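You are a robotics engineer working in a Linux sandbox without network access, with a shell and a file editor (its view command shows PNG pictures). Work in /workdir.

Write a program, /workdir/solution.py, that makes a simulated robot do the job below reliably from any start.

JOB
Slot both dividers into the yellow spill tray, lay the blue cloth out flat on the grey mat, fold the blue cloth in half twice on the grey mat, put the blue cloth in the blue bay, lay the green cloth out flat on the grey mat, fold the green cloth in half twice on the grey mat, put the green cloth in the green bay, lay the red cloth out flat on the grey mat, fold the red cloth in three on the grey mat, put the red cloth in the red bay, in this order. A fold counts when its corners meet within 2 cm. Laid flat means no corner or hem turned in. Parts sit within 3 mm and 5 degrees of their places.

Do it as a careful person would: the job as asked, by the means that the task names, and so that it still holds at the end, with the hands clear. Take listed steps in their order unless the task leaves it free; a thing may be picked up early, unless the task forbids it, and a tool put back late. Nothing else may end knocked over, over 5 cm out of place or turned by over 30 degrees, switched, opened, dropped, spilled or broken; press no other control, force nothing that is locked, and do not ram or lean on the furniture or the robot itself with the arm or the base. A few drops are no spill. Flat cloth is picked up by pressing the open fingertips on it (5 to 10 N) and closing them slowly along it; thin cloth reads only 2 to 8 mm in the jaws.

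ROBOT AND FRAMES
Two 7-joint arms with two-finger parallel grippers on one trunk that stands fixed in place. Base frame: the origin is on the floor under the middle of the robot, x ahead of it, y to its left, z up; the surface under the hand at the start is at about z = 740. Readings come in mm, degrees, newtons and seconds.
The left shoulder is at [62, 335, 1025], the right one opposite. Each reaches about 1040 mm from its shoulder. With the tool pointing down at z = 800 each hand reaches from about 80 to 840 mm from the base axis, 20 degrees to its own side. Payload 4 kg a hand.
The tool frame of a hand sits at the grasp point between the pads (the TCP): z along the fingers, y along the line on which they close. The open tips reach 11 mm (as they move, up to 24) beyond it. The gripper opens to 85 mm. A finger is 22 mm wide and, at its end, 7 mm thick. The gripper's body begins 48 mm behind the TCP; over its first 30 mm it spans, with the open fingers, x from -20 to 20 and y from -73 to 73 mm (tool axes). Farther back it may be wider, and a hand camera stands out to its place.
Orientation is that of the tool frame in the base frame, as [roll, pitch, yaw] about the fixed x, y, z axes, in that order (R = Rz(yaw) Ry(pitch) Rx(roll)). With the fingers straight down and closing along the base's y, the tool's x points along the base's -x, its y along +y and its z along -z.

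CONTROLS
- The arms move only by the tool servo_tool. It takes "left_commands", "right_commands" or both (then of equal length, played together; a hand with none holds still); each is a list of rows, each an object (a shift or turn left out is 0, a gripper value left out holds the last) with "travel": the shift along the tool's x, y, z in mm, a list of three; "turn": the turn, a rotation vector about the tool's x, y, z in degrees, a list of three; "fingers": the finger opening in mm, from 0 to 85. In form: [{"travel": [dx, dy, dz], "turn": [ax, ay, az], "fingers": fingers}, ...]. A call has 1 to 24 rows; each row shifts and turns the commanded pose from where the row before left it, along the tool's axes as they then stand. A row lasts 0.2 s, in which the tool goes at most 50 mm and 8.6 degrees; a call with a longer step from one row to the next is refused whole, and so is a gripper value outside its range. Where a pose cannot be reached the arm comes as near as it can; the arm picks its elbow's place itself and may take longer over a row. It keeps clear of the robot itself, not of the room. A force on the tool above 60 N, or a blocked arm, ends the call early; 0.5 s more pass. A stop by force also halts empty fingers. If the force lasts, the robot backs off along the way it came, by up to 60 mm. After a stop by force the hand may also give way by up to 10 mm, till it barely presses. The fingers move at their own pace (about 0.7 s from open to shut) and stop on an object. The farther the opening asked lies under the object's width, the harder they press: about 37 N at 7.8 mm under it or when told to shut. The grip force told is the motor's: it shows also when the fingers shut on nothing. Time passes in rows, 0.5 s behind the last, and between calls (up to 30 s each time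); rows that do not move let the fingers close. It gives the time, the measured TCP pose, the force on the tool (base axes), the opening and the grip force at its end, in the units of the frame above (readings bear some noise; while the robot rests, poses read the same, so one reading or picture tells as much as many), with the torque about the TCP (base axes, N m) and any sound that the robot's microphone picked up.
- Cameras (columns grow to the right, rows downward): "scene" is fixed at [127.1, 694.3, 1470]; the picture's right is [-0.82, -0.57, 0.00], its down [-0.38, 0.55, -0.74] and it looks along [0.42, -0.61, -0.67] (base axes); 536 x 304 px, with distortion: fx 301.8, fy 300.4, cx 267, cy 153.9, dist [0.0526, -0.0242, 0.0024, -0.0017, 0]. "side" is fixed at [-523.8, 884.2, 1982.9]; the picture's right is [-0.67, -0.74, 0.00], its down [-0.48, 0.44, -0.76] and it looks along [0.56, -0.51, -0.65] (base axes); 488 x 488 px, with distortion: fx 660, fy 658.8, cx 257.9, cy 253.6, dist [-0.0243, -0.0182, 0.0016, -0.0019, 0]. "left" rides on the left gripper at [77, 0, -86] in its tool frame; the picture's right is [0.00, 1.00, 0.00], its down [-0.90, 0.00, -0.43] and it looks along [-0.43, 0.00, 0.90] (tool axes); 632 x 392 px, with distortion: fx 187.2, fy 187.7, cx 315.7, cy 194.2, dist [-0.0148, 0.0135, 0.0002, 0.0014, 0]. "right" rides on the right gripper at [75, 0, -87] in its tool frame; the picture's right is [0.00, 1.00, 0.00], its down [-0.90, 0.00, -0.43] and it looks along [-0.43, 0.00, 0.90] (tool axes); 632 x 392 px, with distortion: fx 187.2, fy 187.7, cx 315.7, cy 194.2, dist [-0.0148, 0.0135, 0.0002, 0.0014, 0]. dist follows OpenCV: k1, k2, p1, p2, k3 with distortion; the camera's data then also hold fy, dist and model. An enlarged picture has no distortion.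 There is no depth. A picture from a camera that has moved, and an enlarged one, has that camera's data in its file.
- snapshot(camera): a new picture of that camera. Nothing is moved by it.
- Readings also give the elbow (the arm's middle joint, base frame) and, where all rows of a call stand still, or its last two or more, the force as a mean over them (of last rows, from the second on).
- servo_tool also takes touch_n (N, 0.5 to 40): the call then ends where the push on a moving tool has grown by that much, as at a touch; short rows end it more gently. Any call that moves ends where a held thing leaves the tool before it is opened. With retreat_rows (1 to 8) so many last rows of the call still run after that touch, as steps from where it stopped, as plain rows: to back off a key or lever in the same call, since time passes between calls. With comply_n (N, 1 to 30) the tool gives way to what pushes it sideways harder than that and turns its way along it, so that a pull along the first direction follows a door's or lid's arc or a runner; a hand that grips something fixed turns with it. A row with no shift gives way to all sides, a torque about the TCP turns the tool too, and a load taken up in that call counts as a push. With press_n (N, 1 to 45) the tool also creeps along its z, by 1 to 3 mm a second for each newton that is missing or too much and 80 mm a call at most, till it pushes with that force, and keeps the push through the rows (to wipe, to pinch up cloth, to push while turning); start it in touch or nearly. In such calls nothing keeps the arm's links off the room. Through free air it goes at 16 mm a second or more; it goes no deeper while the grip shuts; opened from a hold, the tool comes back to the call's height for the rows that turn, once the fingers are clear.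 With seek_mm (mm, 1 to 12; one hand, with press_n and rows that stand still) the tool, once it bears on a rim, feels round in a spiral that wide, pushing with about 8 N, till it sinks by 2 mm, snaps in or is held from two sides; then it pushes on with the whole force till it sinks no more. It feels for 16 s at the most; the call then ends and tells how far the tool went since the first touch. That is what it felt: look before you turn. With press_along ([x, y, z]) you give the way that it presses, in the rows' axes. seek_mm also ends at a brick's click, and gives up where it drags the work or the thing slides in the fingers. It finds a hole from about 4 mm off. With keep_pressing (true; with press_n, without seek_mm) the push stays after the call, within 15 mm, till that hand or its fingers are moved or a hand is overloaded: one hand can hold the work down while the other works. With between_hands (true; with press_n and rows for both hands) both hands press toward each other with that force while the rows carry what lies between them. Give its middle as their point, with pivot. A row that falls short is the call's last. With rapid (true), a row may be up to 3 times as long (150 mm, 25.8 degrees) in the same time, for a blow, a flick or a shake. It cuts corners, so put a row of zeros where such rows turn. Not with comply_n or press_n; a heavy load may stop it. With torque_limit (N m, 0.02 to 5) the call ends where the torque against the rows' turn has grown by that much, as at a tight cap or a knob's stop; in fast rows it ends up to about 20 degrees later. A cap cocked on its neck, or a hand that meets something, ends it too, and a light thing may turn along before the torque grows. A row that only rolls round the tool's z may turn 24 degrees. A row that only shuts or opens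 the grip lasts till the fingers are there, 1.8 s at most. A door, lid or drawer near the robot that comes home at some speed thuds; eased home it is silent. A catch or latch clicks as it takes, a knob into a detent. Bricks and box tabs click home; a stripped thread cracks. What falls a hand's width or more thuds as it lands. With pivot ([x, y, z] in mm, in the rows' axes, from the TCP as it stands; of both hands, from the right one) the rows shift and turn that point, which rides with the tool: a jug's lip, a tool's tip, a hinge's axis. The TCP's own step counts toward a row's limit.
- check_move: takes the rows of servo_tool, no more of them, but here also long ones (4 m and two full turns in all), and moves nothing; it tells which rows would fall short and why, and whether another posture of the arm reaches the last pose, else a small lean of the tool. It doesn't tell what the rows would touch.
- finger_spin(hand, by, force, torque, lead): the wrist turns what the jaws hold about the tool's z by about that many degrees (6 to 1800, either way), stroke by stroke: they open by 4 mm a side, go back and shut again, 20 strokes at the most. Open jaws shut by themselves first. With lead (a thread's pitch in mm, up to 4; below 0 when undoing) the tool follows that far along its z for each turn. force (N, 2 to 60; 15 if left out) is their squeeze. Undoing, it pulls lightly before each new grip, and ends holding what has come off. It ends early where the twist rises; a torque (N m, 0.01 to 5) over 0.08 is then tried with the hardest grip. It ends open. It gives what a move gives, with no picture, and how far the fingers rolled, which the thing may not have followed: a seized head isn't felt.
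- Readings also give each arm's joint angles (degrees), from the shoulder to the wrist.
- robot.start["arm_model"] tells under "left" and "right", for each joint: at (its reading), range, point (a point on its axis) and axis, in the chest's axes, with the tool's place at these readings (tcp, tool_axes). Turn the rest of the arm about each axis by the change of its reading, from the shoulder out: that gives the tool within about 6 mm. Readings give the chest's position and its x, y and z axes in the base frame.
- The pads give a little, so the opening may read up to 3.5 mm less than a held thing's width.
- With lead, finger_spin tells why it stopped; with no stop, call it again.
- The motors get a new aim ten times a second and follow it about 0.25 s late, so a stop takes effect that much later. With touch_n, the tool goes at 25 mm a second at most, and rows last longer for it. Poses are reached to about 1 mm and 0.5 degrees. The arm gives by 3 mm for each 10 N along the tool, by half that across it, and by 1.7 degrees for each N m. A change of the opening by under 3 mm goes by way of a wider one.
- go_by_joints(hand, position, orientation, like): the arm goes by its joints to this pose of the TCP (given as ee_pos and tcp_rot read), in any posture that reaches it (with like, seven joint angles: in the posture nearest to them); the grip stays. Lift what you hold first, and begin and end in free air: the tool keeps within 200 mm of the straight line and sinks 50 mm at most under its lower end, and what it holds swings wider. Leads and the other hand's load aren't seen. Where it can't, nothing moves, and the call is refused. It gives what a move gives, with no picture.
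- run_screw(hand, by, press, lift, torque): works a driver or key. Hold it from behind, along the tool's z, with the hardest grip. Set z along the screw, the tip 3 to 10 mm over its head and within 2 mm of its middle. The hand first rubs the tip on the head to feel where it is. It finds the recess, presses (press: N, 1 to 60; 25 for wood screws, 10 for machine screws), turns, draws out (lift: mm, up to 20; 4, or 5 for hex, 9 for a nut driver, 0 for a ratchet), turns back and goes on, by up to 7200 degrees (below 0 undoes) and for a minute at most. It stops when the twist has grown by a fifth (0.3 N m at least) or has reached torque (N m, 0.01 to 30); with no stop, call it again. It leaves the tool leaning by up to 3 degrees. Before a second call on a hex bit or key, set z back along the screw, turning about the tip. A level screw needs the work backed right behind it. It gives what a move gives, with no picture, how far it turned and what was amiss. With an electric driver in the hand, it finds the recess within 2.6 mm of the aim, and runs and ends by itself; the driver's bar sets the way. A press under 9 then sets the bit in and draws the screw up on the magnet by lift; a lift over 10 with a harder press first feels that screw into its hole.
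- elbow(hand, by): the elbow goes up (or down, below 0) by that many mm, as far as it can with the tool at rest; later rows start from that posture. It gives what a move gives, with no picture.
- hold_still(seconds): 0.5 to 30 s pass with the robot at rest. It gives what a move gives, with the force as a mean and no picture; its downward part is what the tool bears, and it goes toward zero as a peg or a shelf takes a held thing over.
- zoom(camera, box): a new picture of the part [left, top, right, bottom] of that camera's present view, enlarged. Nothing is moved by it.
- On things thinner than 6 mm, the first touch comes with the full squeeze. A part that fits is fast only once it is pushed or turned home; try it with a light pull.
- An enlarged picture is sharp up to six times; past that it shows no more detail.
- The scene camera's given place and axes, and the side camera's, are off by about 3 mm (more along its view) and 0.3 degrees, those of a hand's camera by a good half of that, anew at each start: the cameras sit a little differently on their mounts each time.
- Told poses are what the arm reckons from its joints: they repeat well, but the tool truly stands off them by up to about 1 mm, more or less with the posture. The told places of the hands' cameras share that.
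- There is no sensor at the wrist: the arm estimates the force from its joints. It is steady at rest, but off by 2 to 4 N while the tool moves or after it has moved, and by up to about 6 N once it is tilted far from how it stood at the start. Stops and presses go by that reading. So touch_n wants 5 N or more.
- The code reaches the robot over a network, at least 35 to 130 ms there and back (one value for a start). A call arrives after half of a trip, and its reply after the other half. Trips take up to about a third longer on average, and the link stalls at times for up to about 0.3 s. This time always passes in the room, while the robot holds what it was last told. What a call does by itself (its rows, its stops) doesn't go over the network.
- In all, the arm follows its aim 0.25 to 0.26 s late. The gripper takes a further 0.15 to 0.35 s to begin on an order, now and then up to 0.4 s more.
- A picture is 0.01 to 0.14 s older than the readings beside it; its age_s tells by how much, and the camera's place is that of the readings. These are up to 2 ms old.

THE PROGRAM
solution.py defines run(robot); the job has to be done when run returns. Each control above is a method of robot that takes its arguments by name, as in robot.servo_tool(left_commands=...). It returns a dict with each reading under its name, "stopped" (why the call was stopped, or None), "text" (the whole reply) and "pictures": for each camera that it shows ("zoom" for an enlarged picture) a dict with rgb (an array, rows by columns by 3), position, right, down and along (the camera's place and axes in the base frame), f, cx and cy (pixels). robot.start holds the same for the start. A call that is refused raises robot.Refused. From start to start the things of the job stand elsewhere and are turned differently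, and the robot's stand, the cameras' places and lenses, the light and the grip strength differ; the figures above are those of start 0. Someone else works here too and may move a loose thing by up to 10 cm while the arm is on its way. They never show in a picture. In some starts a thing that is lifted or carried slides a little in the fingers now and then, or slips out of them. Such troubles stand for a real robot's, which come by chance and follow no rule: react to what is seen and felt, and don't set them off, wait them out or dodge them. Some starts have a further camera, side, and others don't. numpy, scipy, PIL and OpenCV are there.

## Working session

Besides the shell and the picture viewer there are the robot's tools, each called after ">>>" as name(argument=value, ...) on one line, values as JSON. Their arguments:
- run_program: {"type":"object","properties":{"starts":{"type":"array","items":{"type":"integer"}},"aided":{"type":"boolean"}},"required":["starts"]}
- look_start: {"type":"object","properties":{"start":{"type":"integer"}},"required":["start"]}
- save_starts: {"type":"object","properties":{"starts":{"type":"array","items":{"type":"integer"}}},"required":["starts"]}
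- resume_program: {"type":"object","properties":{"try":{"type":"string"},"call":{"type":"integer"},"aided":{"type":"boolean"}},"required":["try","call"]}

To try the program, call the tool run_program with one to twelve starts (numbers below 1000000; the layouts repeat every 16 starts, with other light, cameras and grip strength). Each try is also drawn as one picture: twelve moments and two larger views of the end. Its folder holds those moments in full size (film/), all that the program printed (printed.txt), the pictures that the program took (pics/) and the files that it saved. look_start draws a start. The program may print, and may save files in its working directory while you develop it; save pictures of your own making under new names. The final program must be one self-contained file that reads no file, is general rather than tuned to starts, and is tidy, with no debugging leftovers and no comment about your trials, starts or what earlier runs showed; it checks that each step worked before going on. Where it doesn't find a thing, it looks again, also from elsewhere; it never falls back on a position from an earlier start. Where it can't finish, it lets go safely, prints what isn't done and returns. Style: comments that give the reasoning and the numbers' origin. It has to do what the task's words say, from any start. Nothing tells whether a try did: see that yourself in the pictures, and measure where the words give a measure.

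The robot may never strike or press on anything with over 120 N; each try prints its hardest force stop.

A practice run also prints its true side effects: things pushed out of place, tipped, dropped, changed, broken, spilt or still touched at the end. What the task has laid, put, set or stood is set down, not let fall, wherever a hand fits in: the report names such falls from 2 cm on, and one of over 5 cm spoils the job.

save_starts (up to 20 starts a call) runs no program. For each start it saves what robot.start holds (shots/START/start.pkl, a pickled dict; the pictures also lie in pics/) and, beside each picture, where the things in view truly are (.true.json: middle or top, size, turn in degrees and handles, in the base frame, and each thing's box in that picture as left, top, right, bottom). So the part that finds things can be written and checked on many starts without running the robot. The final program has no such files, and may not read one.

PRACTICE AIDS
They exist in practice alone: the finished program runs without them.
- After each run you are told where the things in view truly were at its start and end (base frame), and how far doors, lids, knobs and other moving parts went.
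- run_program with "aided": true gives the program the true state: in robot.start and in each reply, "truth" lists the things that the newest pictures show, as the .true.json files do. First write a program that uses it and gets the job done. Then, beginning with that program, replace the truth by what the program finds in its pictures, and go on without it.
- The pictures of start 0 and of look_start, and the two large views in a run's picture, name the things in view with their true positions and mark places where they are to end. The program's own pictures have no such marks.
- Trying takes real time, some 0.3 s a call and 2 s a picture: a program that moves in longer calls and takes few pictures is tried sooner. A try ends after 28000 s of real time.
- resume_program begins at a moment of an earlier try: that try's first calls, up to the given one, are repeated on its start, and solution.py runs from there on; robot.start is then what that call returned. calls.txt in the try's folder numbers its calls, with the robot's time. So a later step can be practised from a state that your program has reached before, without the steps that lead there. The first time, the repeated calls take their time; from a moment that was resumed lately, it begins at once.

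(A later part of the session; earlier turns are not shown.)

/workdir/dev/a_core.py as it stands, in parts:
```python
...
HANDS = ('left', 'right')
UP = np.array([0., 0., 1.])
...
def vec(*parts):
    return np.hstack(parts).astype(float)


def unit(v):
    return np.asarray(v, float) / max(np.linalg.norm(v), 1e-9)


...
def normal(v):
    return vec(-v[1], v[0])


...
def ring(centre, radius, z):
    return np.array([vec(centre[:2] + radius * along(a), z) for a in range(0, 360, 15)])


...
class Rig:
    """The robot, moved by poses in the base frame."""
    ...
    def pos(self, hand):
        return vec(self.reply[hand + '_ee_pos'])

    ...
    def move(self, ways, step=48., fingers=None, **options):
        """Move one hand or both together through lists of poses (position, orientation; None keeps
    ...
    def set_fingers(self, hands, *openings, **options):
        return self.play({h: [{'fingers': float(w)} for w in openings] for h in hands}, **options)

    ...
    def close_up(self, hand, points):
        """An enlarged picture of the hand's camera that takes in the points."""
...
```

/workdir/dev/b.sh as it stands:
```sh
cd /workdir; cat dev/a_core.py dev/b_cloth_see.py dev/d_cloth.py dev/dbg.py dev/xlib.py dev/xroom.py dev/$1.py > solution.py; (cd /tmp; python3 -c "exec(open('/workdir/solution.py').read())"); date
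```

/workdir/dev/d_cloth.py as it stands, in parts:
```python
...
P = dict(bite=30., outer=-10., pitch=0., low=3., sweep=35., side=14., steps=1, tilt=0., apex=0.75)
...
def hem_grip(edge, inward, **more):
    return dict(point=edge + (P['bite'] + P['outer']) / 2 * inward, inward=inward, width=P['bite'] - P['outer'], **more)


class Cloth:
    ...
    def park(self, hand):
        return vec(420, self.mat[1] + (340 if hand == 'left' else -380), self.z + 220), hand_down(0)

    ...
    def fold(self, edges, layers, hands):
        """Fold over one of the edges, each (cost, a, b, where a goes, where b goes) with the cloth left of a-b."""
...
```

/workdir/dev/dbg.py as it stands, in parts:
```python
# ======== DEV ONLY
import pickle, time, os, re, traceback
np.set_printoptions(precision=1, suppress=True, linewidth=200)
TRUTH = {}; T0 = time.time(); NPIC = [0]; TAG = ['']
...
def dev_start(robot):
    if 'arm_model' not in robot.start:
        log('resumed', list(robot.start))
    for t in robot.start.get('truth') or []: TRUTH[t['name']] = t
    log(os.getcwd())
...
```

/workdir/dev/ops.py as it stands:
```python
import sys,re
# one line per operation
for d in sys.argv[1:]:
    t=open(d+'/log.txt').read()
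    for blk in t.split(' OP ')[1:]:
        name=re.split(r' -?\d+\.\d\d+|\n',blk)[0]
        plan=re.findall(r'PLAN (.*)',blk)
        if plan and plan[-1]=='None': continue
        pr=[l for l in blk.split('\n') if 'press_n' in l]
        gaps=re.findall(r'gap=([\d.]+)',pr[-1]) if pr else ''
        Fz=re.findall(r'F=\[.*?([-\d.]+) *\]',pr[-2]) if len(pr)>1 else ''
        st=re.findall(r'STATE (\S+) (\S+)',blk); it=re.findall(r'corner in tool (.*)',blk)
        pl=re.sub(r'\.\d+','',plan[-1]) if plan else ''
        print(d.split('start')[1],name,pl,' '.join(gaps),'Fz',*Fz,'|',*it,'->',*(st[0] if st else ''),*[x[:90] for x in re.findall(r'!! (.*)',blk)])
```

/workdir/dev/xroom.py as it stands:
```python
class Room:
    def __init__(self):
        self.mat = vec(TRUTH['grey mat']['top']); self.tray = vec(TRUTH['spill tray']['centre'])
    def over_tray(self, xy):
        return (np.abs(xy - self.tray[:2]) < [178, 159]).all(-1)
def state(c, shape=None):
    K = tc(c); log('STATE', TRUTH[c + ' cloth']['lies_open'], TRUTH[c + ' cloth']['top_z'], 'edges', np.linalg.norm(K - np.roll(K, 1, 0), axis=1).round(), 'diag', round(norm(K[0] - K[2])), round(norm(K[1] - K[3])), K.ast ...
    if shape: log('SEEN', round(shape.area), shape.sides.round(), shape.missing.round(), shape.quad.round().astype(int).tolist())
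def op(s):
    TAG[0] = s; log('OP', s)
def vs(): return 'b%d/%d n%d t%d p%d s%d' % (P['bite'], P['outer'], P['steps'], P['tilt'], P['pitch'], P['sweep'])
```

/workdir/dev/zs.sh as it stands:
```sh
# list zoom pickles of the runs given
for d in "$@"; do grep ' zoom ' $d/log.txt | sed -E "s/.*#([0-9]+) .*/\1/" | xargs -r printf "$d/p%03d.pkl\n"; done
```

>>> run_program(starts=[0,1,2,4,7,11], aided=true)

```text
start 0: the program ran to its end; ended at 438 s after 172 calls; force stops 0; side effects: none; picture: runs/010_start0/film.png
truly, at the start (base frame, mm): long divider middle [787.0, -132.0, 760.0], turned -90.0 degrees; short divider middle [673.0, -217.0, 765.0], turned -84.0 degrees; blue cloth middle [387.0, 435.0, 757.0], its own corners [[378.0, 500.0, 741.0], [314.0, 404.0, 743.0], [398.0, 325.0, 743.0], [471.0, 517.0, 741.0]], 36% lying open; grey mat top [425.0, 60.0, 741.0], turned -90.0 degrees; blue bay top [369.0, -222.0, 744.0], turned -90.0 degrees; green cloth middle [704.0, 400.0, 755.0], its own corners [[713.0, 438.0, 741.0], [775.0, 392.0, 741.0], [700.0, 462.0, 773.0], [620.0, 463.0, 741.0]], 26% lying open; green bay top [540.0, -222.0, 744.0], turned -90.0 degrees; red cloth middle [686.0, 115.0, 758.0], its own corners [[669.0, 129.0, 741.0], [765.0, 20.0, 742.0], [666.0, 57.0, 781.0], [664.0, 231.0, 742.0]], 27% lying open; red bay top [455.0, -374.0, 744.0], turned -90.0 degrees; spill tray middle [455.0, -290.0, 757.0], turned -90.0 degrees; divider stand middle [694.0, -214.0, 748.0], turned -84.0 degrees
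truly, at the end (base frame, mm): long divider middle [787.0, -132.0, 760.0], turned -90.0 degrees; short divider middle [673.0, -217.0, 765.0], turned -84.0 degrees; blue cloth middle [371.0, -225.0, 753.0], its own corners [[314.0, -293.0, 752.0], [355.0, -241.0, 783.0], [337.0, -270.0, 745.0], [313.0, -262.0, 745.0]], 25% lying open; grey mat top [425.0, 60.0, 741.0], turned -90.0 degrees; blue bay top [369.0, -222.0, 744.0], turned -90.0 degrees; green cloth middle [420.0, 85.0, 751.0], its own corners [[358.0, 142.0, 742.0], [414.0, -72.0, 762.0], [466.0, 125.0, 742.0], [394.0, 234.0, 757.0]], 57% lying open; green bay top [540.0, -222.0, 744.0], turned -90.0 degrees; red cloth middle [686.0, 115.0, 758.0], its own corners [[669.0, 129.0, 741.0], [765.0, 20.0, 742.0], [666.0, 57.0, 781.0], [664.0, 231.0, 742.0]], 27% lying open; red bay top [455.0, -374.0, 744.0], turned -90.0 degrees; spill tray middle [455.0, -290.0, 757.0], turned -90.0 degrees; divider stand middle [694.0, -214.0, 748.0], turned -84.0 degrees

start 1: the program ran to its end; ended at 233 s after 84 calls; force stops 0; side effects: none; picture: runs/010_start1/film.png
truly, at the start (base frame, mm): long divider middle [771.0, -281.0, 765.0], turned -108.0 degrees; short divider middle [729.0, -267.0, 765.0], turned -108.0 degrees; blue cloth middle [445.0, 393.0, 754.0], its own corners [[407.0, 454.0, 741.0], [381.0, 362.0, 741.0], [520.0, 265.0, 746.0], [518.0, 496.0, 741.0]], 48% lying open; grey mat top [475.0, 10.0, 741.0], turned -90.0 degrees; blue bay top [419.0, -272.0, 744.0], turned -90.0 degrees; green cloth middle [697.0, 333.0, 754.0], its own corners [[696.0, 364.0, 741.0], [770.0, 334.0, 741.0], [719.0, 409.0, 769.0], [597.0, 367.0, 741.0]], 27% lying open; green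 bay top [590.0, -272.0, 744.0], turned -90.0 degrees; red cloth middle [757.0, 106.0, 757.0], its own corners [[735.0, 132.0, 741.0], [772.0, -6.0, 742.0], [715.0, 162.0, 759.0], [721.0, 220.0, 741.0]], 23% lying open; red bay top [505.0, -424.0, 744.0], turned -90.0 degrees; spill tray middle [505.0, -340.0, 757.0], turned -90.0 degrees; divider stand middle [750.0, -274.0, 748.0], turned -108.0 degrees
truly, at the end (base frame, mm): long divider middle [771.0, -281.0, 765.0], turned -108.0 degrees; short divider middle [729.0, -267.0, 765.0], turned -108.0 degrees; blue cloth middle [439.0, 33.0, 753.0], its own corners [[439.0, -135.0, 743.0], [397.0, 43.0, 753.0], [467.0, 76.0, 767.0], [435.0, 100.0, 742.0]], 28% lying open; grey mat top [475.0, 10.0, 741.0], turned -90.0 degrees; blue bay top [419.0, -272.0, 744.0], turned -90.0 degrees; green cloth middle [697.0, 333.0, 754.0], its own corners [[696.0, 364.0, 741.0], [770.0, 334.0, 741.0], [719.0, 409.0, 769.0], [597.0, 367.0, 741.0]], 27% lying open; green bay top [590.0, -272.0, 744.0], turned -90.0 degrees; red cloth middle [757.0, 106.0, 757.0], its own corners [[735.0, 132.0, 741.0], [772.0, -6.0, 742.0], [715.0, 162.0, 759.0], [721.0, 220.0, 741.0]], 23% lying open; red bay top [505.0, -424.0, 744.0], turned -90.0 degrees; spill tray middle [505.0, -340.0, 757.0], turned -90.0 degrees; divider stand middle [750.0, -274.0, 748.0], turned -108.0 degrees

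start 2: the program ran to its end; ended at 540 s after 228 calls; force stops 0; side effects: none; picture: runs/010_start2/film.png
truly, at the start (base frame, mm): long divider middle [758.0, -299.0, 765.0], turned -95.0 degrees; short divider middle [714.0, -295.0, 765.0], turned -95.0 degrees; blue cloth middle [423.0, 335.0, 757.0], its own corners [[426.0, 369.0, 742.0], [373.0, 296.0, 741.0], [430.0, 255.0, 741.0], [505.0, 408.0, 742.0]], 26% lying open; grey mat top [475.0, -40.0, 741.0], turned -90.0 degrees; blue bay top [419.0, -322.0, 744.0], turned -90.0 degrees; green cloth middle [791.0, 272.0, 755.0], its own corners [[807.0, 308.0, 741.0], [870.0, 258.0, 741.0], [794.0, 340.0, 770.0], [675.0, 303.0, 741.0]], 26% lying open; green bay top [590.0, -322.0, 744.0], turned -90.0 degrees; red cloth middle [712.0, 9.0, 757.0], its own corners [[698.0, 31.0, 741.0], [723.0, -98.0, 742.0], [687.0, 24.0, 774.0], [672.0, 127.0, 741.0]], 25% lying open; red bay top [505.0, -474.0, 744.0], turned -90.0 degrees; spill tray middle [505.0, -390.0, 757.0], turned -90.0 degrees; divider stand middle [736.0, -297.0, 748.0], turned -95.0 degrees
truly, at the end (base frame, mm): long divider middle [758.0, -299.0, 765.0], turned -95.0 degrees; short divider middle [714.0, -295.0, 765.0], turned -95.0 degrees; blue cloth middle [379.0, -163.0, 751.0], its own corners [[373.0, -27.0, 742.0], [321.0, -269.0, 779.0], [325.0, -280.0, 753.0], [332.0, -41.0, 754.0]], 50% lying open; grey mat top [475.0, -40.0, 741.0], turned -90.0 degrees; blue bay top [419.0, -322.0, 744.0], turned -90.0 degrees; green cloth middle [590.0, -305.0, 758.0], its own corners [[584.0, -338.0, 745.0], [526.0, -344.0, 749.0], [629.0, -215.0, 770.0], [589.0, -371.0, 752.0]], 26% lying open; green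 bay top [590.0, -322.0, 744.0], turned -90.0 degrees; red cloth middle [511.0, -446.0, 750.0], its own corners [[393.0, -436.0, 751.0], [646.0, -452.0, 747.0], [645.0, -502.0, 756.0], [369.0, -461.0, 747.0]], 33% lying open; red bay top [505.0, -474.0, 744.0], turned -90.0 degrees; spill tray middle [505.0, -390.0, 757.0], turned -90.0 degrees

start 4: the program ran to its end; ended at 226 s after 84 calls; force stops 0; side effects: none; picture: runs/010_start4/film.png
truly, at the start (base frame, mm): long divider middle [751.0, -164.0, 760.0], turned -78.0 degrees; short divider middle [623.0, -165.0, 765.0], turned -87.0 degrees; blue cloth middle [387.0, 436.0, 759.0], its own corners [[368.0, 489.0, 741.0], [326.0, 406.0, 741.0], [416.0, 316.0, 742.0], [457.0, 512.0, 741.0]], 38% lying open; grey mat top [375.0, 110.0, 741.0], turned -90.0 degrees; blue bay top [319.0, -172.0, 744.0], turned -90.0 degrees; green cloth middle [664.0, 370.0, 756.0], its own corners [[679.0, 399.0, 741.0], [723.0, 331.0, 751.0], [671.0, 432.0, 776.0], [573.0, 435.0, 741.0]], 25% lying open; green bay top [490.0, -172.0, 744.0], turned -90.0 degrees; red cloth middle [610.0, 176.0, 758.0], its own corners [[587.0, 196.0, 741.0], [643.0, 82.0, 742.0], [571.0, 225.0, 768.0], [570.0, 296.0, 741.0]], 23% lying open; red bay top [405.0, -324.0, 744.0], turned -90.0 degrees; spill tray middle [405.0, -240.0, 757.0], turned -90.0 degrees; divider stand middle [644.0, -164.0, 748.0], turned -87.0 degrees
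truly, at the end (base frame, mm): long divider middle [751.0, -164.0, 760.0], turned -78.0 degrees; short divider middle [623.0, -165.0, 765.0], turned -87.0 degrees; blue cloth middle [414.0, 140.0, 752.0], its own corners [[480.0, 295.0, 763.0], [451.0, 178.0, 754.0], [414.0, -21.0, 742.0], [352.0, 177.0, 742.0]], 41% lying open; grey mat top [375.0, 110.0, 741.0], turned -90.0 degrees; blue bay top [319.0, -172.0, 744.0], turned -90.0 degrees; green cloth middle [664.0, 370.0, 756.0], its own corners [[679.0, 399.0, 741.0], [723.0, 331.0, 751.0], [671.0, 432.0, 776.0], [573.0, 435.0, 741.0]], 25% lying open; green bay top [490.0, -172.0, 744.0], turned -90.0 degrees; red cloth middle [610.0, 176.0, 758.0], its own corners [[587.0, 196.0, 741.0], [643.0, 82.0, 742.0], [571.0, 225.0, 768.0], [570.0, 296.0, 741.0]], 23% lying open; red bay top [405.0, -324.0, 744.0], turned -90.0 degrees; spill tray middle [405.0, -240.0, 757.0], turned -90.0 degrees; divider stand middle [644.0, -164.0, 748.0], turned -87.0 degrees

start 7: the program ran to its end; ended at 249 s after 84 calls; force stops 0; side effects: none; picture: runs/010_start7/film.png
truly, at the start (base frame, mm): long divider middle [881.0, -241.0, 760.0], turned 80.0 degrees; short divider middle [724.0, -126.0, 765.0], turned -86.0 degrees; blue cloth middle [455.0, 403.0, 757.0], its own corners [[444.0, 458.0, 741.0], [390.0, 398.0, 741.0], [539.0, 298.0, 745.0], [518.0, 499.0, 741.0]], 40% lying open; grey mat top [475.0, 60.0, 741.0], turned -90.0 degrees; blue bay top [419.0, -222.0, 744.0], turned -90.0 degrees; green cloth middle [759.0, 383.0, 755.0], its own corners [[775.0, 418.0, 741.0], [828.0, 354.0, 742.0], [755.0, 443.0, 758.0], [678.0, 458.0, 741.0]], 27% lying open; green bay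 top [590.0, -222.0, 744.0], turned -90.0 degrees; red cloth middle [701.0, 118.0, 759.0], its own corners [[677.0, 153.0, 741.0], [714.0, 22.0, 742.0], [657.0, 110.0, 798.0], [666.0, 237.0, 741.0]], 24% lying open; red bay top [505.0, -374.0, 744.0], turned -90.0 degrees; spill tray middle [505.0, -290.0, 757.0], turned -90.0 degrees; divider stand middle [746.0, -125.0, 748.0], turned -86.0 degrees
truly, at the end (base frame, mm): long divider middle [881.0, -241.0, 760.0], turned 80.0 degrees; short divider middle [724.0, -126.0, 765.0], turned -86.0 degrees; blue cloth middle [514.0, 56.0, 745.0], its own corners [[549.0, 181.0, 742.0], [599.0, -58.0, 755.0], [402.0, -74.0, 742.0], [416.0, 163.0, 758.0]], 78% lying open; grey mat top [475.0, 60.0, 741.0], turned -90.0 degrees; blue bay top [419.0, -222.0, 744.0], turned -90.0 degrees; green cloth middle [759.0, 383.0, 755.0], its own corners [[775.0, 418.0, 741.0], [828.0, 354.0, 742.0], [755.0, 443.0, 758.0], [678.0, 458.0, 741.0]], 27% lying open; green bay top [590.0, -222.0, 744.0], turned -90.0 degrees; red cloth middle [701.0, 118.0, 759.0], its own corners [[677.0, 153.0, 741.0], [714.0, 22.0, 742.0], [657.0, 110.0, 798.0], [666.0, 237.0, 741.0]], 24% lying open; divider stand middle [746.0, -125.0, 748.0], turned -86.0 degrees; spill tray middle [505.0, -290.0, 757.0], turned -90.0 degrees

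start 11: the program ran to its end; ended at 205 s after 83 calls; force stops 0; side effects: none; picture: runs/010_start11/film.png
truly, at the start (base frame, mm): long divider middle [826.0, -270.0, 760.0], turned 65.0 degrees; short divider middle [672.0, -232.0, 765.0], turned -95.0 degrees; blue cloth middle [407.0, 258.0, 760.0], its own corners [[386.0, 313.0, 741.0], [324.0, 234.0, 746.0], [409.0, 191.0, 741.0], [453.0, 353.0, 741.0]], 31% lying open; grey mat top [425.0, -40.0, 741.0], turned -90.0 degrees; blue bay top [369.0, -322.0, 744.0], turned -90.0 degrees; green cloth middle [676.0, 305.0, 757.0], its own corners [[665.0, 348.0, 741.0], [744.0, 313.0, 741.0], [706.0, 370.0, 775.0], [554.0, 320.0, 741.0]], 26% lying open; green bay top [540.0, -322.0, 744.0], turned -90.0 degrees; red cloth middle [735.0, -17.0, 759.0], its own corners [[701.0, -2.0, 741.0], [763.0, -130.0, 742.0], [721.0, -29.0, 788.0], [653.0, 47.0, 741.0]], 25% lying open; red bay top [455.0, -474.0, 744.0], turned -90.0 degrees; spill tray middle [455.0, -390.0, 757.0], turned -90.0 degrees; divider stand middle [694.0, -233.0, 748.0], turned -95.0 degrees
truly, at the end (base frame, mm): long divider middle [826.0, -270.0, 760.0], turned 65.0 degrees; short divider middle [672.0, -232.0, 765.0], turned -95.0 degrees; blue cloth middle [406.0, 2.0, 748.0], its own corners [[431.0, -175.0, 758.0], [402.0, 39.0, 757.0], [373.0, 161.0, 741.0], [481.0, 30.0, 745.0]], 46% lying open; grey mat top [425.0, -40.0, 741.0], turned -90.0 degrees; blue bay top [369.0, -322.0, 744.0], turned -90.0 degrees; green cloth middle [676.0, 305.0, 757.0], its own corners [[665.0, 348.0, 741.0], [744.0, 313.0, 741.0], [706.0, 370.0, 775.0], [554.0, 321.0, 741.0]], 26% lying open; green bay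 top [540.0, -322.0, 744.0], turned -90.0 degrees; red cloth middle [735.0, -17.0, 759.0], its own corners [[701.0, -2.0, 741.0], [763.0, -130.0, 742.0], [721.0, -29.0, 788.0], [653.0, 47.0, 741.0]], 25% lying open; red bay top [455.0, -474.0, 744.0], turned -90.0 degrees; spill tray middle [455.0, -390.0, 757.0], turned -90.0 degrees; divider stand middle [694.0, -233.0, 748.0], turned -95.0 degrees
```

```bash
cd /workdir; sed -i 's/^        if plan and plan\[-1\]==.None.: continue/        if plan and plan[-1]=="None": continue\n        plan=[]/' dev/ops.py; python3 dev/ops.py runs/010_start{1,4,7,11,0,2} | sed -E 's/out of reach, approached as far as the arm can//; s/Fz [0-9. ]+\|//' | cut -c1-170; python3 dev/show.py 9 200 $(bash dev/zs.sh runs/010_start{1,4,7,11})
```

```text
1 lay194 b36/-8 n4 t0 p15 s35  3.2 3.5  left [10.4  4.4 27.8] right [-17.3   0.2  20.6] -> 0.86 777.0
1 lay202 b36/5 n4 t0 p15 s35  6.4 8.3  left [  1.7 -23.3  74. ] right [14.5 -6.7 22.3] -> 0.42 771.0 stopped in row 3 (left hand): the held thing left the tool; the comma
1 single 1.3  2.6  left [-29.5 -52.8  52.8] -> 0.5 767.0
1 single 1.3  1.6  left [ 2.1  0.2 20.8] -> 0.47 770.0
1 single 2.9  2.9  left [-8.5  1.2 10.3] -> 0.38 773.0
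1 single 2.2  4.5  left [-8.7  1.1  7.3] -> 0.47 764.0
1 single 1.2  2.9  left [ 0.2  0.4 23. ] -> 0.72 770.0
1 single 1.9  2.9  left [-5.   0.6 16. ] -> 0.42 775.0
1 single 1.6  3.2  left [ 6.5  1.  15.7] ->
4 single 0.5  2.9  left [ 0.5 -0.7 23.2] -> 0.65 765.0
4 single 0.6  2.9  left [ 0.4 -0.3 18.9] -> 0.67 773.0
4 single 2.8  2.9  left [20.1 26.1 49.7] -> 0.54 767.0
4 lay161 b28/-10 n4 t0 p15 s35  2.3 7.3  left [15.  -0.6 25.3] right [-20.6 -11.   82.3] -> 0.43 773.0 stopped in row 4 (right hand): the held thing left the tool; the co
4 single 1.9  3.6  left [ 1.4 -0.5 11.9] -> 0.42 771.0
4 single 1.8  3.9  left [-20.2   0.3   7.1] -> 0.36 766.0
4 single 2.3  3.6  left [17.   0.9 18.4] -> 0.44 770.0
4 single 1.8  3.9  left [ 8.1  1.  13.1] -> 0.44 774.0
4 single 1.8  8.3  left [17.4  4.7 20.1] ->
7 single 0.5  2.4  left [ 5.4 -0.5 24.4] -> 0.78 767.0
7 single 0.5  2.4  left [-3.   0.1 19.2] -> 0.58 767.0
7 single 0.5  1.9  left [ 0.8 -0.2  3.4] -> 0.46 774.0
7 single 1.0  6.0  left [-6.4  0.3  1.4] -> 0.55 770.0
7 lay196 b36/-8 n4 t0 p0 s35  4.3 3.1  left [14.5  1.1  9.6] right [-17.   -0.4  21.9] -> 0.83 764.0
7 lay214 b36/-8 n4 t0 p15 s35  2.9 2.9  left [ 9.8 -0.1 17.1] right [-11.9  -0.   11.8] -> 0.98 758.0
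7 lay227 b28/-10 n4 t0 p0 s35  3.1 3.1  left [-9.5 -0.7 11. ] right [ 6.5 -0.3 24.4] -> 0.9 758.0
7 lay229 b28/-10 n4 t0 p0 s35  2.9 9.1  left [-8.7 -0.7 24.3] right [ 5.6  1.5 29.4] -> 0.89 759.0
7 lay227 b36/-8 n4 t0 p0 s35  2.9 7.2  left [-5.4  2.  62.1] right [ 5.1 -0.1 13.2] ->
11 single 0.4  2.3  left [-1.8 -7.  27.5] -> 0.75 765.0
11 single 0.7  2.0  left [ -2.6 -10.5  35.7] -> 0.74 771.0
11 single 2.0  2.0  left [ -5.8 -10.6  45.6] -> 0.45 775.0
11 single 1.7  2.6  left [-1.3 -0.7 24.6] -> 0.56 773.0
11 single 1.2  2.3  left [ 5.8 -0.9 19.7] -> 0.55 780.0
11 single 1.4  2.3  left [ 3.5 -0.4 19.5] -> 0.46 776.0
11 single 0.9  2.0  left [ 0.8 -0.1 17.3] -> 0.42 764.0
11 single 1.0  2.0  left [-0.2 -1.2 24. ] -> 0.45 763.0
11 single 0.9  2.3  left [-3.4 -0.2 19. ] ->
0 lay100 b36/5 n4 t0 p15 s35  6.4 2.3  left [98.  21.  53.1] right [-23.3   5.9  30. ] -> 0.66 780.0
0 single 0.5  2.9  left [-18.7  -2.5  36.4] -> 0.43 772.0
0 lay159 b30/-10 n4 t2 p0 s35  2.9 9.2  left [21.6 -5.5 19.8] right [-7.3  3.5 24.1] -> 0.4 772.0
0 single 1.1  2.3  left [ 1.3 -0.5 22.9] -> 0.73 768.0
0 lay201 b30/-10 n1 t2 p15 s35  2.3 2.3  left [12.1  0.8 24.2] right [-22.   -8.3  13.8] -> 0.94 759.0
0 iron   Fz | -> 0.93 758.0
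0 fold1 b30/-10 n1 t2 p0 s35  2.3 2.3  right [-13.4   0.1  12. ] left [-14.2  -0.2  21.7] -> 0.53 760.0
0 iron   Fz | -> 0.54 758.0
0 fold2x1 b36/-10 n4 t2 p0 s35  2.9  left [  7.8 -19.6  61.6] -> 0.27 779.0
0 stow b34/-10 n1 t0 p15 s35  3.2  right [-19.   41.4  71.4] -> 0.25 783.0
0 single 0.6  2.9  left [-3.9 -0.6 25.4] -> 0.52 777.0
0 lay138 b28/-10 n4 t0 p0 s35  1.6 0.0  -> 0.51 776.0
0 single 1.3  3.6  left [21.4 -8.9 39. ] -> 0.56 764.0
0 single 1.7  3.2  left [ 29.8 -10.1  41. ] -> 0.55 765.0
0 single 1.0  2.3  left [ 25.6 -16.8  32.5] -> 0.54 768.0
0 single 1.2  2.9  left [12.1 -0.1  4.5] -> 0.36 785.0
0 single 1.4  7.5  left [10.2  0.3  2.7] -> 0.44 770.0
0 single 1.1  2.9  left [-8.8 -0.4 17.3] -> 0.49 774.0
0 single 1.8  1.6  left [-5.1 -0.7 -0.4] ->
2 single 0.6  2.4  left [-4.2 -6.  29.6] -> 0.68 768.0
2 lay206 b36/-8 n1 t0 p15 s35  2.4 2.4  left [11.9  0.2 24.4] right [-17.7  -2.6  13.8] -> 0.94 760.0
2 iron   Fz | -> 0.96 755.0
2 fold1 b36/5 n4 t0 p15 s35  0.0 0.0  -> 0.95 755.0
2 fold1 b30/-10 n1 t2 p0 s35  2.8 2.4  right [-1.2  1.1 22.7] left [-15.8  -3.5  33.3] -> 0.52 764.0
2 iron   Fz | -> 0.53 756.0
2 fold2x1 b34/-10 n1 t0 p0 s35  2.4  left [-34.2  -7.8  14.7] -> 0.29 776.0
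2 stow b42/-8 n4 t0 p15 s35  2.4  right [-22.  -23.5  17. ] -> 0.46 779.0
2 single 0.6  2.8  left [-0.9 -1.5 24.5] -> 0.53 774.0
2 single 1.1  3.2  left [37.7 20.5 77.8] -> 0.49 776.0
2 lay113 b28/-10 n1 t0 p0 s35  2.0 2.8  left [14.1  0.4 21.4] right [-16.4  -1.    5.4] -> 0.79 774.0
2 lay219 b36/5 n4 t0 p15 s35  2.0 2.4  left [ 21.4 -10.6  32.9] right [-13.5  -1.4  25.6] -> 0.97 760.0
2 iron   Fz | -> 1.0 754.0
2 fold1 b36/-8 n4 t0 p0 s35  2.8 3.2  right [10.5  0.4 12.4] left [-14.8  -0.7  22.1] -> 0.52 759.0
2 iron   Fz | -> 0.6 758.0
2 fold2x2 b42/5 n1 t0 p0 s35  2.8 2.8  right [-118.5   -9.5   35.5] left [ 9.6  7.8 36. ] -> 0.27 775.0
2 stow b36/-10 n4 t2 p15 s35  3.6  right [ 5.1  2.1 21.6] -> 0.26 792.0
2 single 0.6  2.0  left [-4.6  5.7 33.8] -> 0.44 775.0
2 lay186 b28/-10 n1 t0 p0 s35  1.5 2.0  left [16.4  7.8 24.5] right [ 22.6 -19.2  19.5] -> 0.95 755.0
2 iron   Fz | -> 0.97 753.0
2 third1 b28/-10 n4 t0 p15 s35  2.4 0.0  -> 0.96 760.0
2 third1 b36/-8 n4 t0 p15 s35  2.8 2.8  left [-11.9  -0.1 -10.1] right [-2.7  1.6 12.8] -> 0.65 758.0
2 third2 b36/5 n1 t0 p15 s35  3.2 2.8  left [16.3 -0.8 25.9] right [-12.   -5.9  37.1] -> 0.33 770.0 left hand : row 2 (row 2: joint 4 at its end
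2 stow b42/5 n4 t0 p0 s35  3.2  right [ 24.8 -10.1  16.3] -> 0.33 774.0
```

View /tmp/m.png

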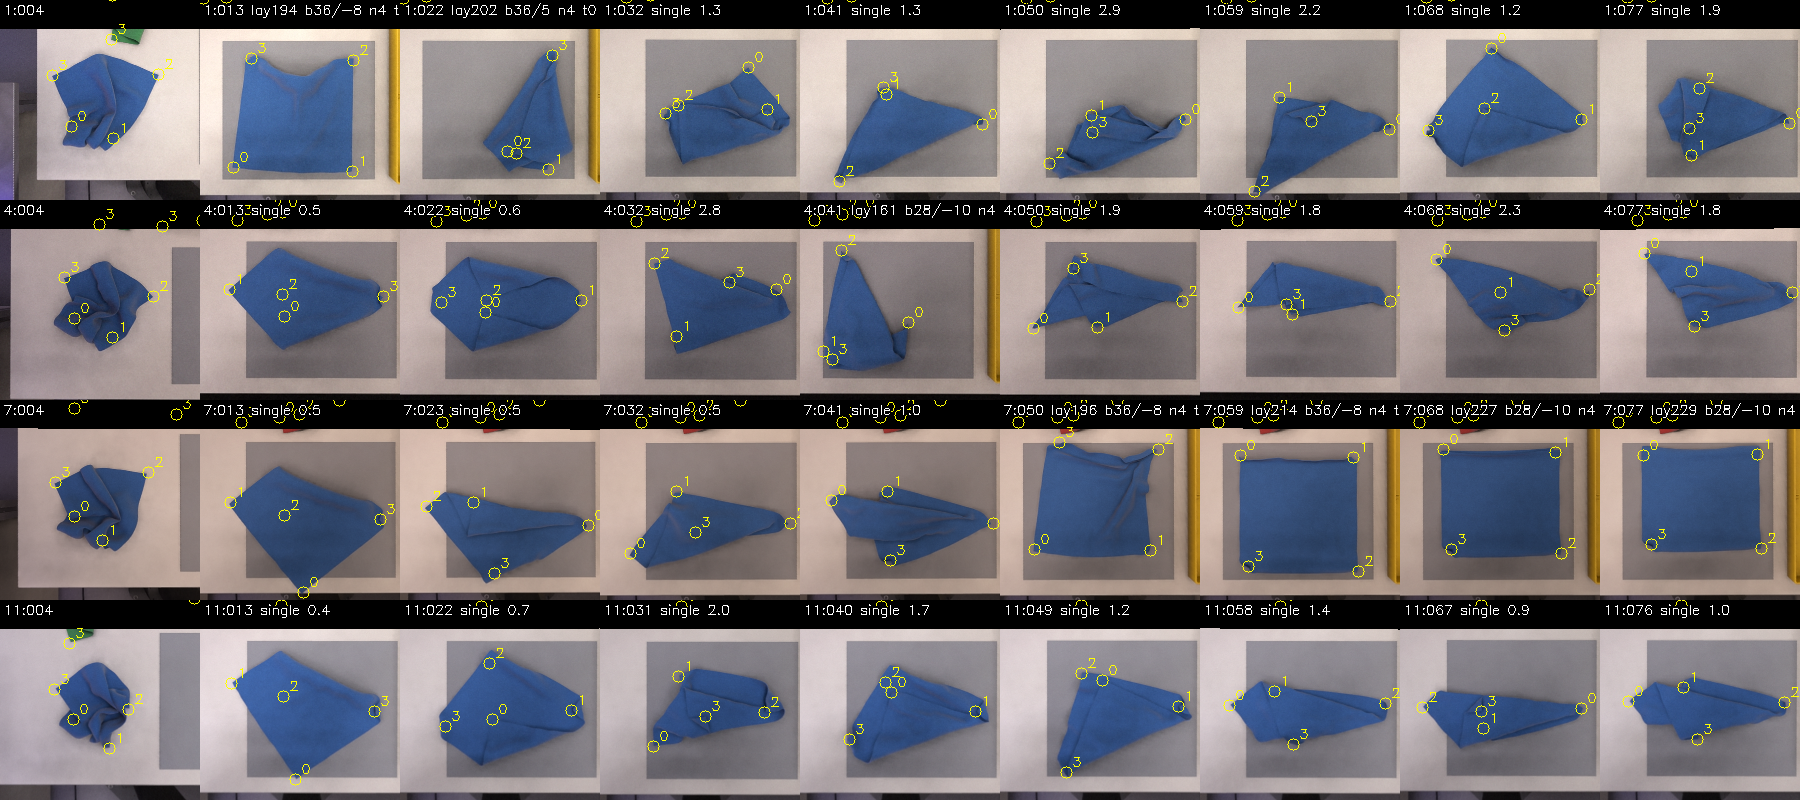

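```bash
cd /workdir; HALF=170 python3 dev/show.py 7 270 $(bash dev/zs.sh runs/010_start0 | sed -n '6,11p') $(bash dev/zs.sh runs/010_start2 | sed -n '3,9p;14,20p;23,30p'); grep -A12 "#13 zoom" runs/010_start11/log.txt | cut -c1-150;  grep -E "STATE" runs/010_start2/log.txt | sed -n '3,9p;14,20p;23,30p' | cut -c6-170
```

```text
  69 #13 zoom left single 0.4
  70 STATE 0.75 765.0 edges [226. 254. 117. 198.] diag 184 314 [[272, 16, 743], [483, 157, 741], [454, 44, 742], [423, -151, 757]]
  70 SEEN 48498 [285. 323.  87. 254.] [ 2. 53.  1.  6.] [[275, 17], [433, -220], [532, 87], [484, 160]]
  70 OP single 0.7
  70 PLAN (['left'], 0.0)
  74 #14 t=37.6  L p=[481.8 138.2 767.1] F=[0.4 0.  0.7] gap=43.9 q=[ 20  43  -7 103   8  35 -22] R p=[ 420.  -420.   961.1] F=[ 0.6 -0.3 -0.9] gap=85
  79 #15 t=39.4 {'press_n': 7} L p=[482.1 138.1 765.1] F=[-0.6  0.1  7.5] gap=43.9 q=[ 20  43  -7 103   8  34 -22] 
  86 #16 t=40.9 {'press_n': 7} L p=[483.  137.2 766.5] F=[ 0.4 -1.   5.6] gap=2.0 q=[ 20  43  -7 103   8  34 -22] 
  99 #17 t=44.4  L p=[ 424.8  289.3 1127.6] F=[0.8 0.7 0.5] gap=2.0 q=[ 3  8 -4 83  1 90 -7] 
  99    corner in tool left [ -2.6 -10.5  35.7]
 114 #18 t=47.9  L p=[ 426.9 -160.6  774.3] F=[1.  0.7 0.7] gap=2.0 q=[ 49  57  -8  67   8  57 -58] 
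 120 #19 t=50.0  L p=[ 427.1 -159.3  774.9] F=[ 0.7 -0.2  0.4] gap=15.8 q=[ 49  57  -8  67   8  56 -58] 
 124 #20 t=51.5  L p=[ 426.3 -174.6  844.2] F=[-0.3  0.9 -0.1] gap=24.1 q=[ 50  53  -8  61   7  66 -58] 
STATE 0.94 760.0 edges [232. 253. 232. 235.] diag 347 325 [[347, -170, 749], [348, 83, 754], [580, 87, 742], [578, -147, 759]]
STATE 0.96 755.0 edges [245. 257. 237. 244.] diag 351 344 [[345, -173, 744], [344, 84, 749], [581, 87, 742], [589, -157, 751]]
STATE 0.95 755.0 edges [240. 257. 232. 241.] diag 347 339 [[345, -172, 744], [346, 85, 748], [578, 85, 742], [584, -156, 752]]
STATE 0.52 764.0 edges [ 28. 258.  22. 236.] diag 256 238 [[353, -171, 743], [358, 87, 742], [354, 84, 763], [335, -150, 742]]
STATE 0.53 756.0 edges [ 39. 258.  30. 238.] diag 264 234 [[353, -171, 744], [358, 87, 743], [331, 92, 755], [324, -145, 741]]
STATE 0.29 776.0 edges [46. 39. 29. 20.] diag 35 26 [[355, -170, 744], [344, -135, 757], [324, -155, 749], [323, -137, 741]]
STATE 0.46 779.0 edges [ 32. 192.  25. 215.] diag 206 203 [[355, -170, 742], [379, -360, 754], [362, -376, 745], [325, -164, 752]]
STATE 0.97 760.0 edges [235. 252. 252. 242.] diag 350 344 [[583, -166, 755], [609, 84, 745], [358, 102, 750], [349, -140, 760]]
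STATE 1.0 754.0 edges [250. 256. 258. 254.] diag 362 358 [[588, -171, 754], [608, 84, 745], [351, 102, 747], [339, -152, 754]]
STATE 0.52 759.0 edges [ 17. 252.  13. 256.] diag 252 256 [[331, -150, 744], [363, 100, 759], [365, 100, 746], [347, -155, 746]]
STATE 0.6 758.0 edges [ 69. 256.  33. 255.] diag 236 280 [[287, -123, 741], [347, 126, 753], [365, 100, 743], [348, -154, 752]]
STATE 0.27 775.0 edges [ 80.  41. 119. 132.] diag 158 77 [[291, -111, 741], [320, -84, 751], [429, -38, 767], [360, -150, 753]]
STATE 0.26 792.0 edges [ 34.  58. 166. 162.] diag 133 69 [[584, -338, 745], [526, -344, 749], [629, -215, 770], [589, -371, 752]]
STATE 0.25 796.0 edges [ 99. 131. 131. 109.] diag 35 231 [[698, 31, 741], [723, -98, 742], [687, 24, 774], [672, 127, 741]]
STATE 0.97 753.0 edges [256. 291. 248. 288.] diag 388 380 [[309, -170, 749], [600, -154, 747], [593, 94, 743], [305, 86, 742]]
STATE 0.96 760.0 edges [244. 279. 243. 295.] diag 382 370 [[315, -174, 759], [593, -153, 752], [591, 90, 743], [297, 69, 741]]
STATE 0.65 758.0 edges [ 69. 279.  98. 296.] diag 292 305 [[307, -20, 743], [586, -19, 750], [582, 79, 742], [288, 46, 741]]
STATE 0.33 770.0 edges [ 18. 278.  45. 289.] diag 292 278 [[308, -41, 767], [585, -19, 753], [599, -62, 755], [310, -58, 762]]
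STATE 0.33 774.0 edges [ 35. 254.  51. 279.] diag 261 277 [[393, -436, 751], [646, -452, 747], [645, -502, 756], [369, -461, 747]]
```

View /tmp/m.png

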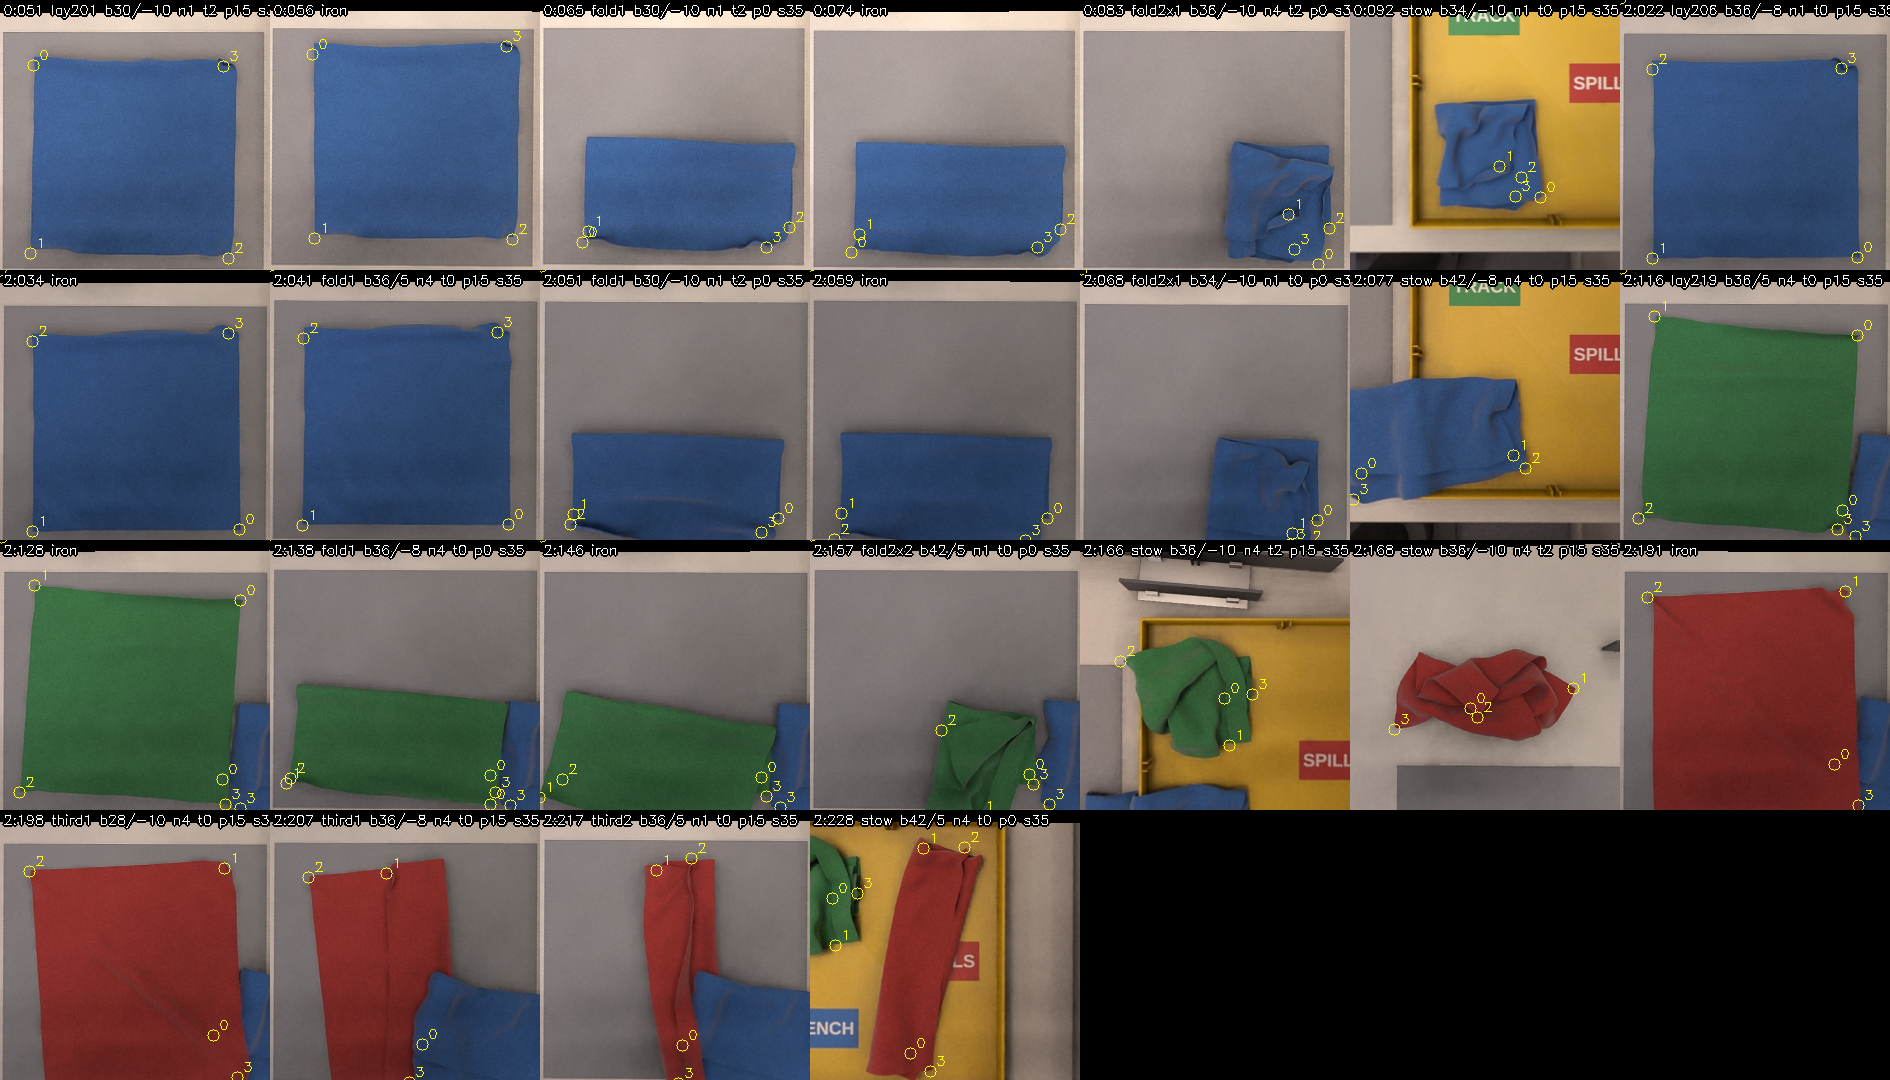

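```bash
cd /workdir
cat >> dev/xroom.py <<'E'
def make_rig(robot):
    dev_start(robot)
    if 'arm_model' in robot.start: return Rig(robot)
    class S: pass
    s = S(); s.start = pickle.load(open('/workdir/shots/%d/start.pkl' % int(re.findall(r'start(\d+)', os.getcwd())[-1]), 'rb'))
    rig = Rig(s); rig.robot, rig.reply = robot, robot.start
    for f in glob.glob('/workdir/shots/%d/pics/*.true.json' % int(re.findall(r'start(\d+)', os.getcwd())[-1])):
        for t in json.load(open(f))['things']: TRUTH.setdefault(t['name'], t)
    return rig
def edge(Q, d):
    k = int(np.argmax([(Q[i] + Q[(i + 1) % 4]) @ d for i in range(4)])); return np.roll(Q, -k, 0)
X, Y = vec(1, 0), vec(0, 1)
E
sed -i 's/^import pickle, time, os, re, traceback/import pickle, time, os, re, traceback, glob, json/' dev/dbg.py
cat > dev/xtrial.py <<'E'
def trial(C, pt, inward, bite, outer, tilt, force, pic=True, lift=30, hand=None):
    rig = C.rig
    P.update(bite=bite, outer=outer, tilt=tilt)
    op('trial b%d/%d t%d f%d' % (bite, outer, tilt, force))
    g = hem_grip(pt, inward)
    plan = C.plan([(abs(rig.chain[h].shoulder[1] - pt[1]) / 20, {h: (g, [])}) for h in ([hand] if hand else HANDS)])
    h, (_, poses) = next(iter(plan.items())); pos, rot = poses[0]; w = g['width']
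    rig.move({o: [(pos + z * UP, rot) for z in (70, 3 + w / 2 * np.sin(np.radians(tilt)))] if o == h else C.park(o) for o in HANDS}, fingers={h: w})
    rig.set_fingers([h], *[w] * 8, press_n=force)
    rig.set_fingers([h], 0, press_n=force)
    z = rig.pos(h); rig.move({h: (z + lift * UP, None)}, step=15); state(C.colour)
    if pic: rig.close_up(h, ring(z, 45, z[2] - 10))
    rig.move({h: (z + 3 * UP, None)}, step=15); rig.set_fingers([h], 24); rig.move({h: (z + 60 * UP, None)})
E
cat > dev/x6.py <<'E'
exec(open('/workdir/dev/xtrial.py').read())
def run(robot):
    rig = make_rig(robot); room = Room(); c = 'blue'; C = Cloth(rig, room, c, 258)
    def look(where=None, **k):
        s = C.look(where, **k); state(c, s); return s
    s = look()
    P.update(bite=30, outer=-10, tilt=2, steps=1, pitch=0, sweep=12, low=4)
    op('fold1'); Q = edge(s.quad, X); C.fold([(0, Q[0], Q[1], Q[3], Q[2])], 1, 2); s = look()
    Q = edge(s.quad, Y); e = unit(Q[1] - Q[0])
    trial(C, Q[1] - 16 * e, normal(e), 45, -4, 5, 7)
    Q = edge(s.quad, -Y); e = unit(Q[1] - Q[0])
    trial(C, Q[0] + 16 * e, normal(e), 45, -4, 9, 7)
    look()
E
bash dev/b.sh x6; tail -3 runs/009_start3/calls.txt | cut -c1-100
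```

```text
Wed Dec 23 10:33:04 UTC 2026
59 141.6 s servo_tool
60 144.2 s servo_tool
61 144.2 s zoom
```

>>> resume_program(try="009_start3", call=61, aided=true)

```text
start 3: the program crashed; ended at 144 s after 0 calls; force stops 0; side effects: none; picture: runs/011_start3/film.png
truly, at the start (base frame, mm): long divider middle [781.0, -309.0, 765.0], turned -108.0 degrees; short divider middle [739.0, -296.0, 765.0], turned -108.0 degrees; blue cloth middle [442.0, 313.0, 757.0], its own corners [[404.0, 375.0, 741.0], [380.0, 275.0, 741.0], [542.0, 212.0, 741.0], [488.0, 426.0, 741.0]], 43% lying open; grey mat top [475.0, 10.0, 741.0], turned -90.0 degrees; blue bay top [419.0, -272.0, 744.0], turned -90.0 degrees; green cloth middle [723.0, 342.0, 758.0], its own corners [[736.0, 378.0, 741.0], [780.0, 289.0, 760.0], [753.0, 373.0, 789.0], [622.0, 386.0, 741.0]], 25% lying open; green bay top [590.0, -272.0, 744.0], turned -90.0 degrees; red cloth middle [721.0, 88.0, 759.0], its own corners [[682.0, 117.0, 741.0], [738.0, -8.0, 742.0], [687.0, 78.0, 785.0], [667.0, 195.0, 741.0]], 24% lying open; red bay top [505.0, -424.0, 744.0], turned -90.0 degrees; spill tray middle [505.0, -340.0, 757.0], turned -90.0 degrees; divider stand middle [760.0, -302.0, 748.0], turned -108.0 degrees
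truly, at the end (base frame, mm): long divider middle [781.0, -309.0, 765.0], turned -108.0 degrees; short divider middle [739.0, -296.0, 765.0], turned -108.0 degrees; blue cloth middle [474.0, 2.0, 743.0], its own corners [[346.0, -128.0, 742.0], [348.0, 130.0, 742.0], [597.0, 127.0, 750.0], [598.0, -127.0, 747.0]], 100% lying open; grey mat top [475.0, 10.0, 741.0], turned -90.0 degrees; blue bay top [419.0, -272.0, 744.0], turned -90.0 degrees; green cloth middle [723.0, 342.0, 758.0], its own corners [[736.0, 378.0, 741.0], [780.0, 289.0, 760.0], [753.0, 373.0, 789.0], [622.0, 386.0, 741.0]], 25% lying open; green bay top [590.0, -272.0, 744.0], turned -90.0 degrees; red cloth middle [721.0, 88.0, 759.0], its own corners [[682.0, 117.0, 741.0], [738.0, -8.0, 742.0], [687.0, 78.0, 785.0], [667.0, 195.0, 741.0]], 24% lying open; red bay top [505.0, -424.0, 744.0], turned -90.0 degrees; spill tray middle [505.0, -340.0, 757.0], turned -90.0 degrees; divider stand middle [760.0, -302.0, 748.0], turned -108.0 degrees
Traceback (most recent call last):
  File "solution.py", line 712, in run
    rig = make_rig(robot); room = Room(); c = 'blue'; C = Cloth(rig, room, c, 258)
  File "solution.py", line 700, in make_rig
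    if 'arm_model' in robot.start: return Rig(robot)
                                          ~~~^^^^^^^
  File "solution.py", line 169, in __init__
    pic, rot = robot.start['pictures'][h], self.rot(h)
               ~~~~~~~~~~~~~~~~~~~~~~~^^^
KeyError: 'left'
```

```bash
cd /workdir; sed -i "s/if 'arm_model' in robot.start: return Rig(robot)/if robot.start['time_s'] < 0.5: return Rig(robot)/" dev/xroom.py; bash dev/b.sh x6
```

```text
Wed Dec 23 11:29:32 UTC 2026
```

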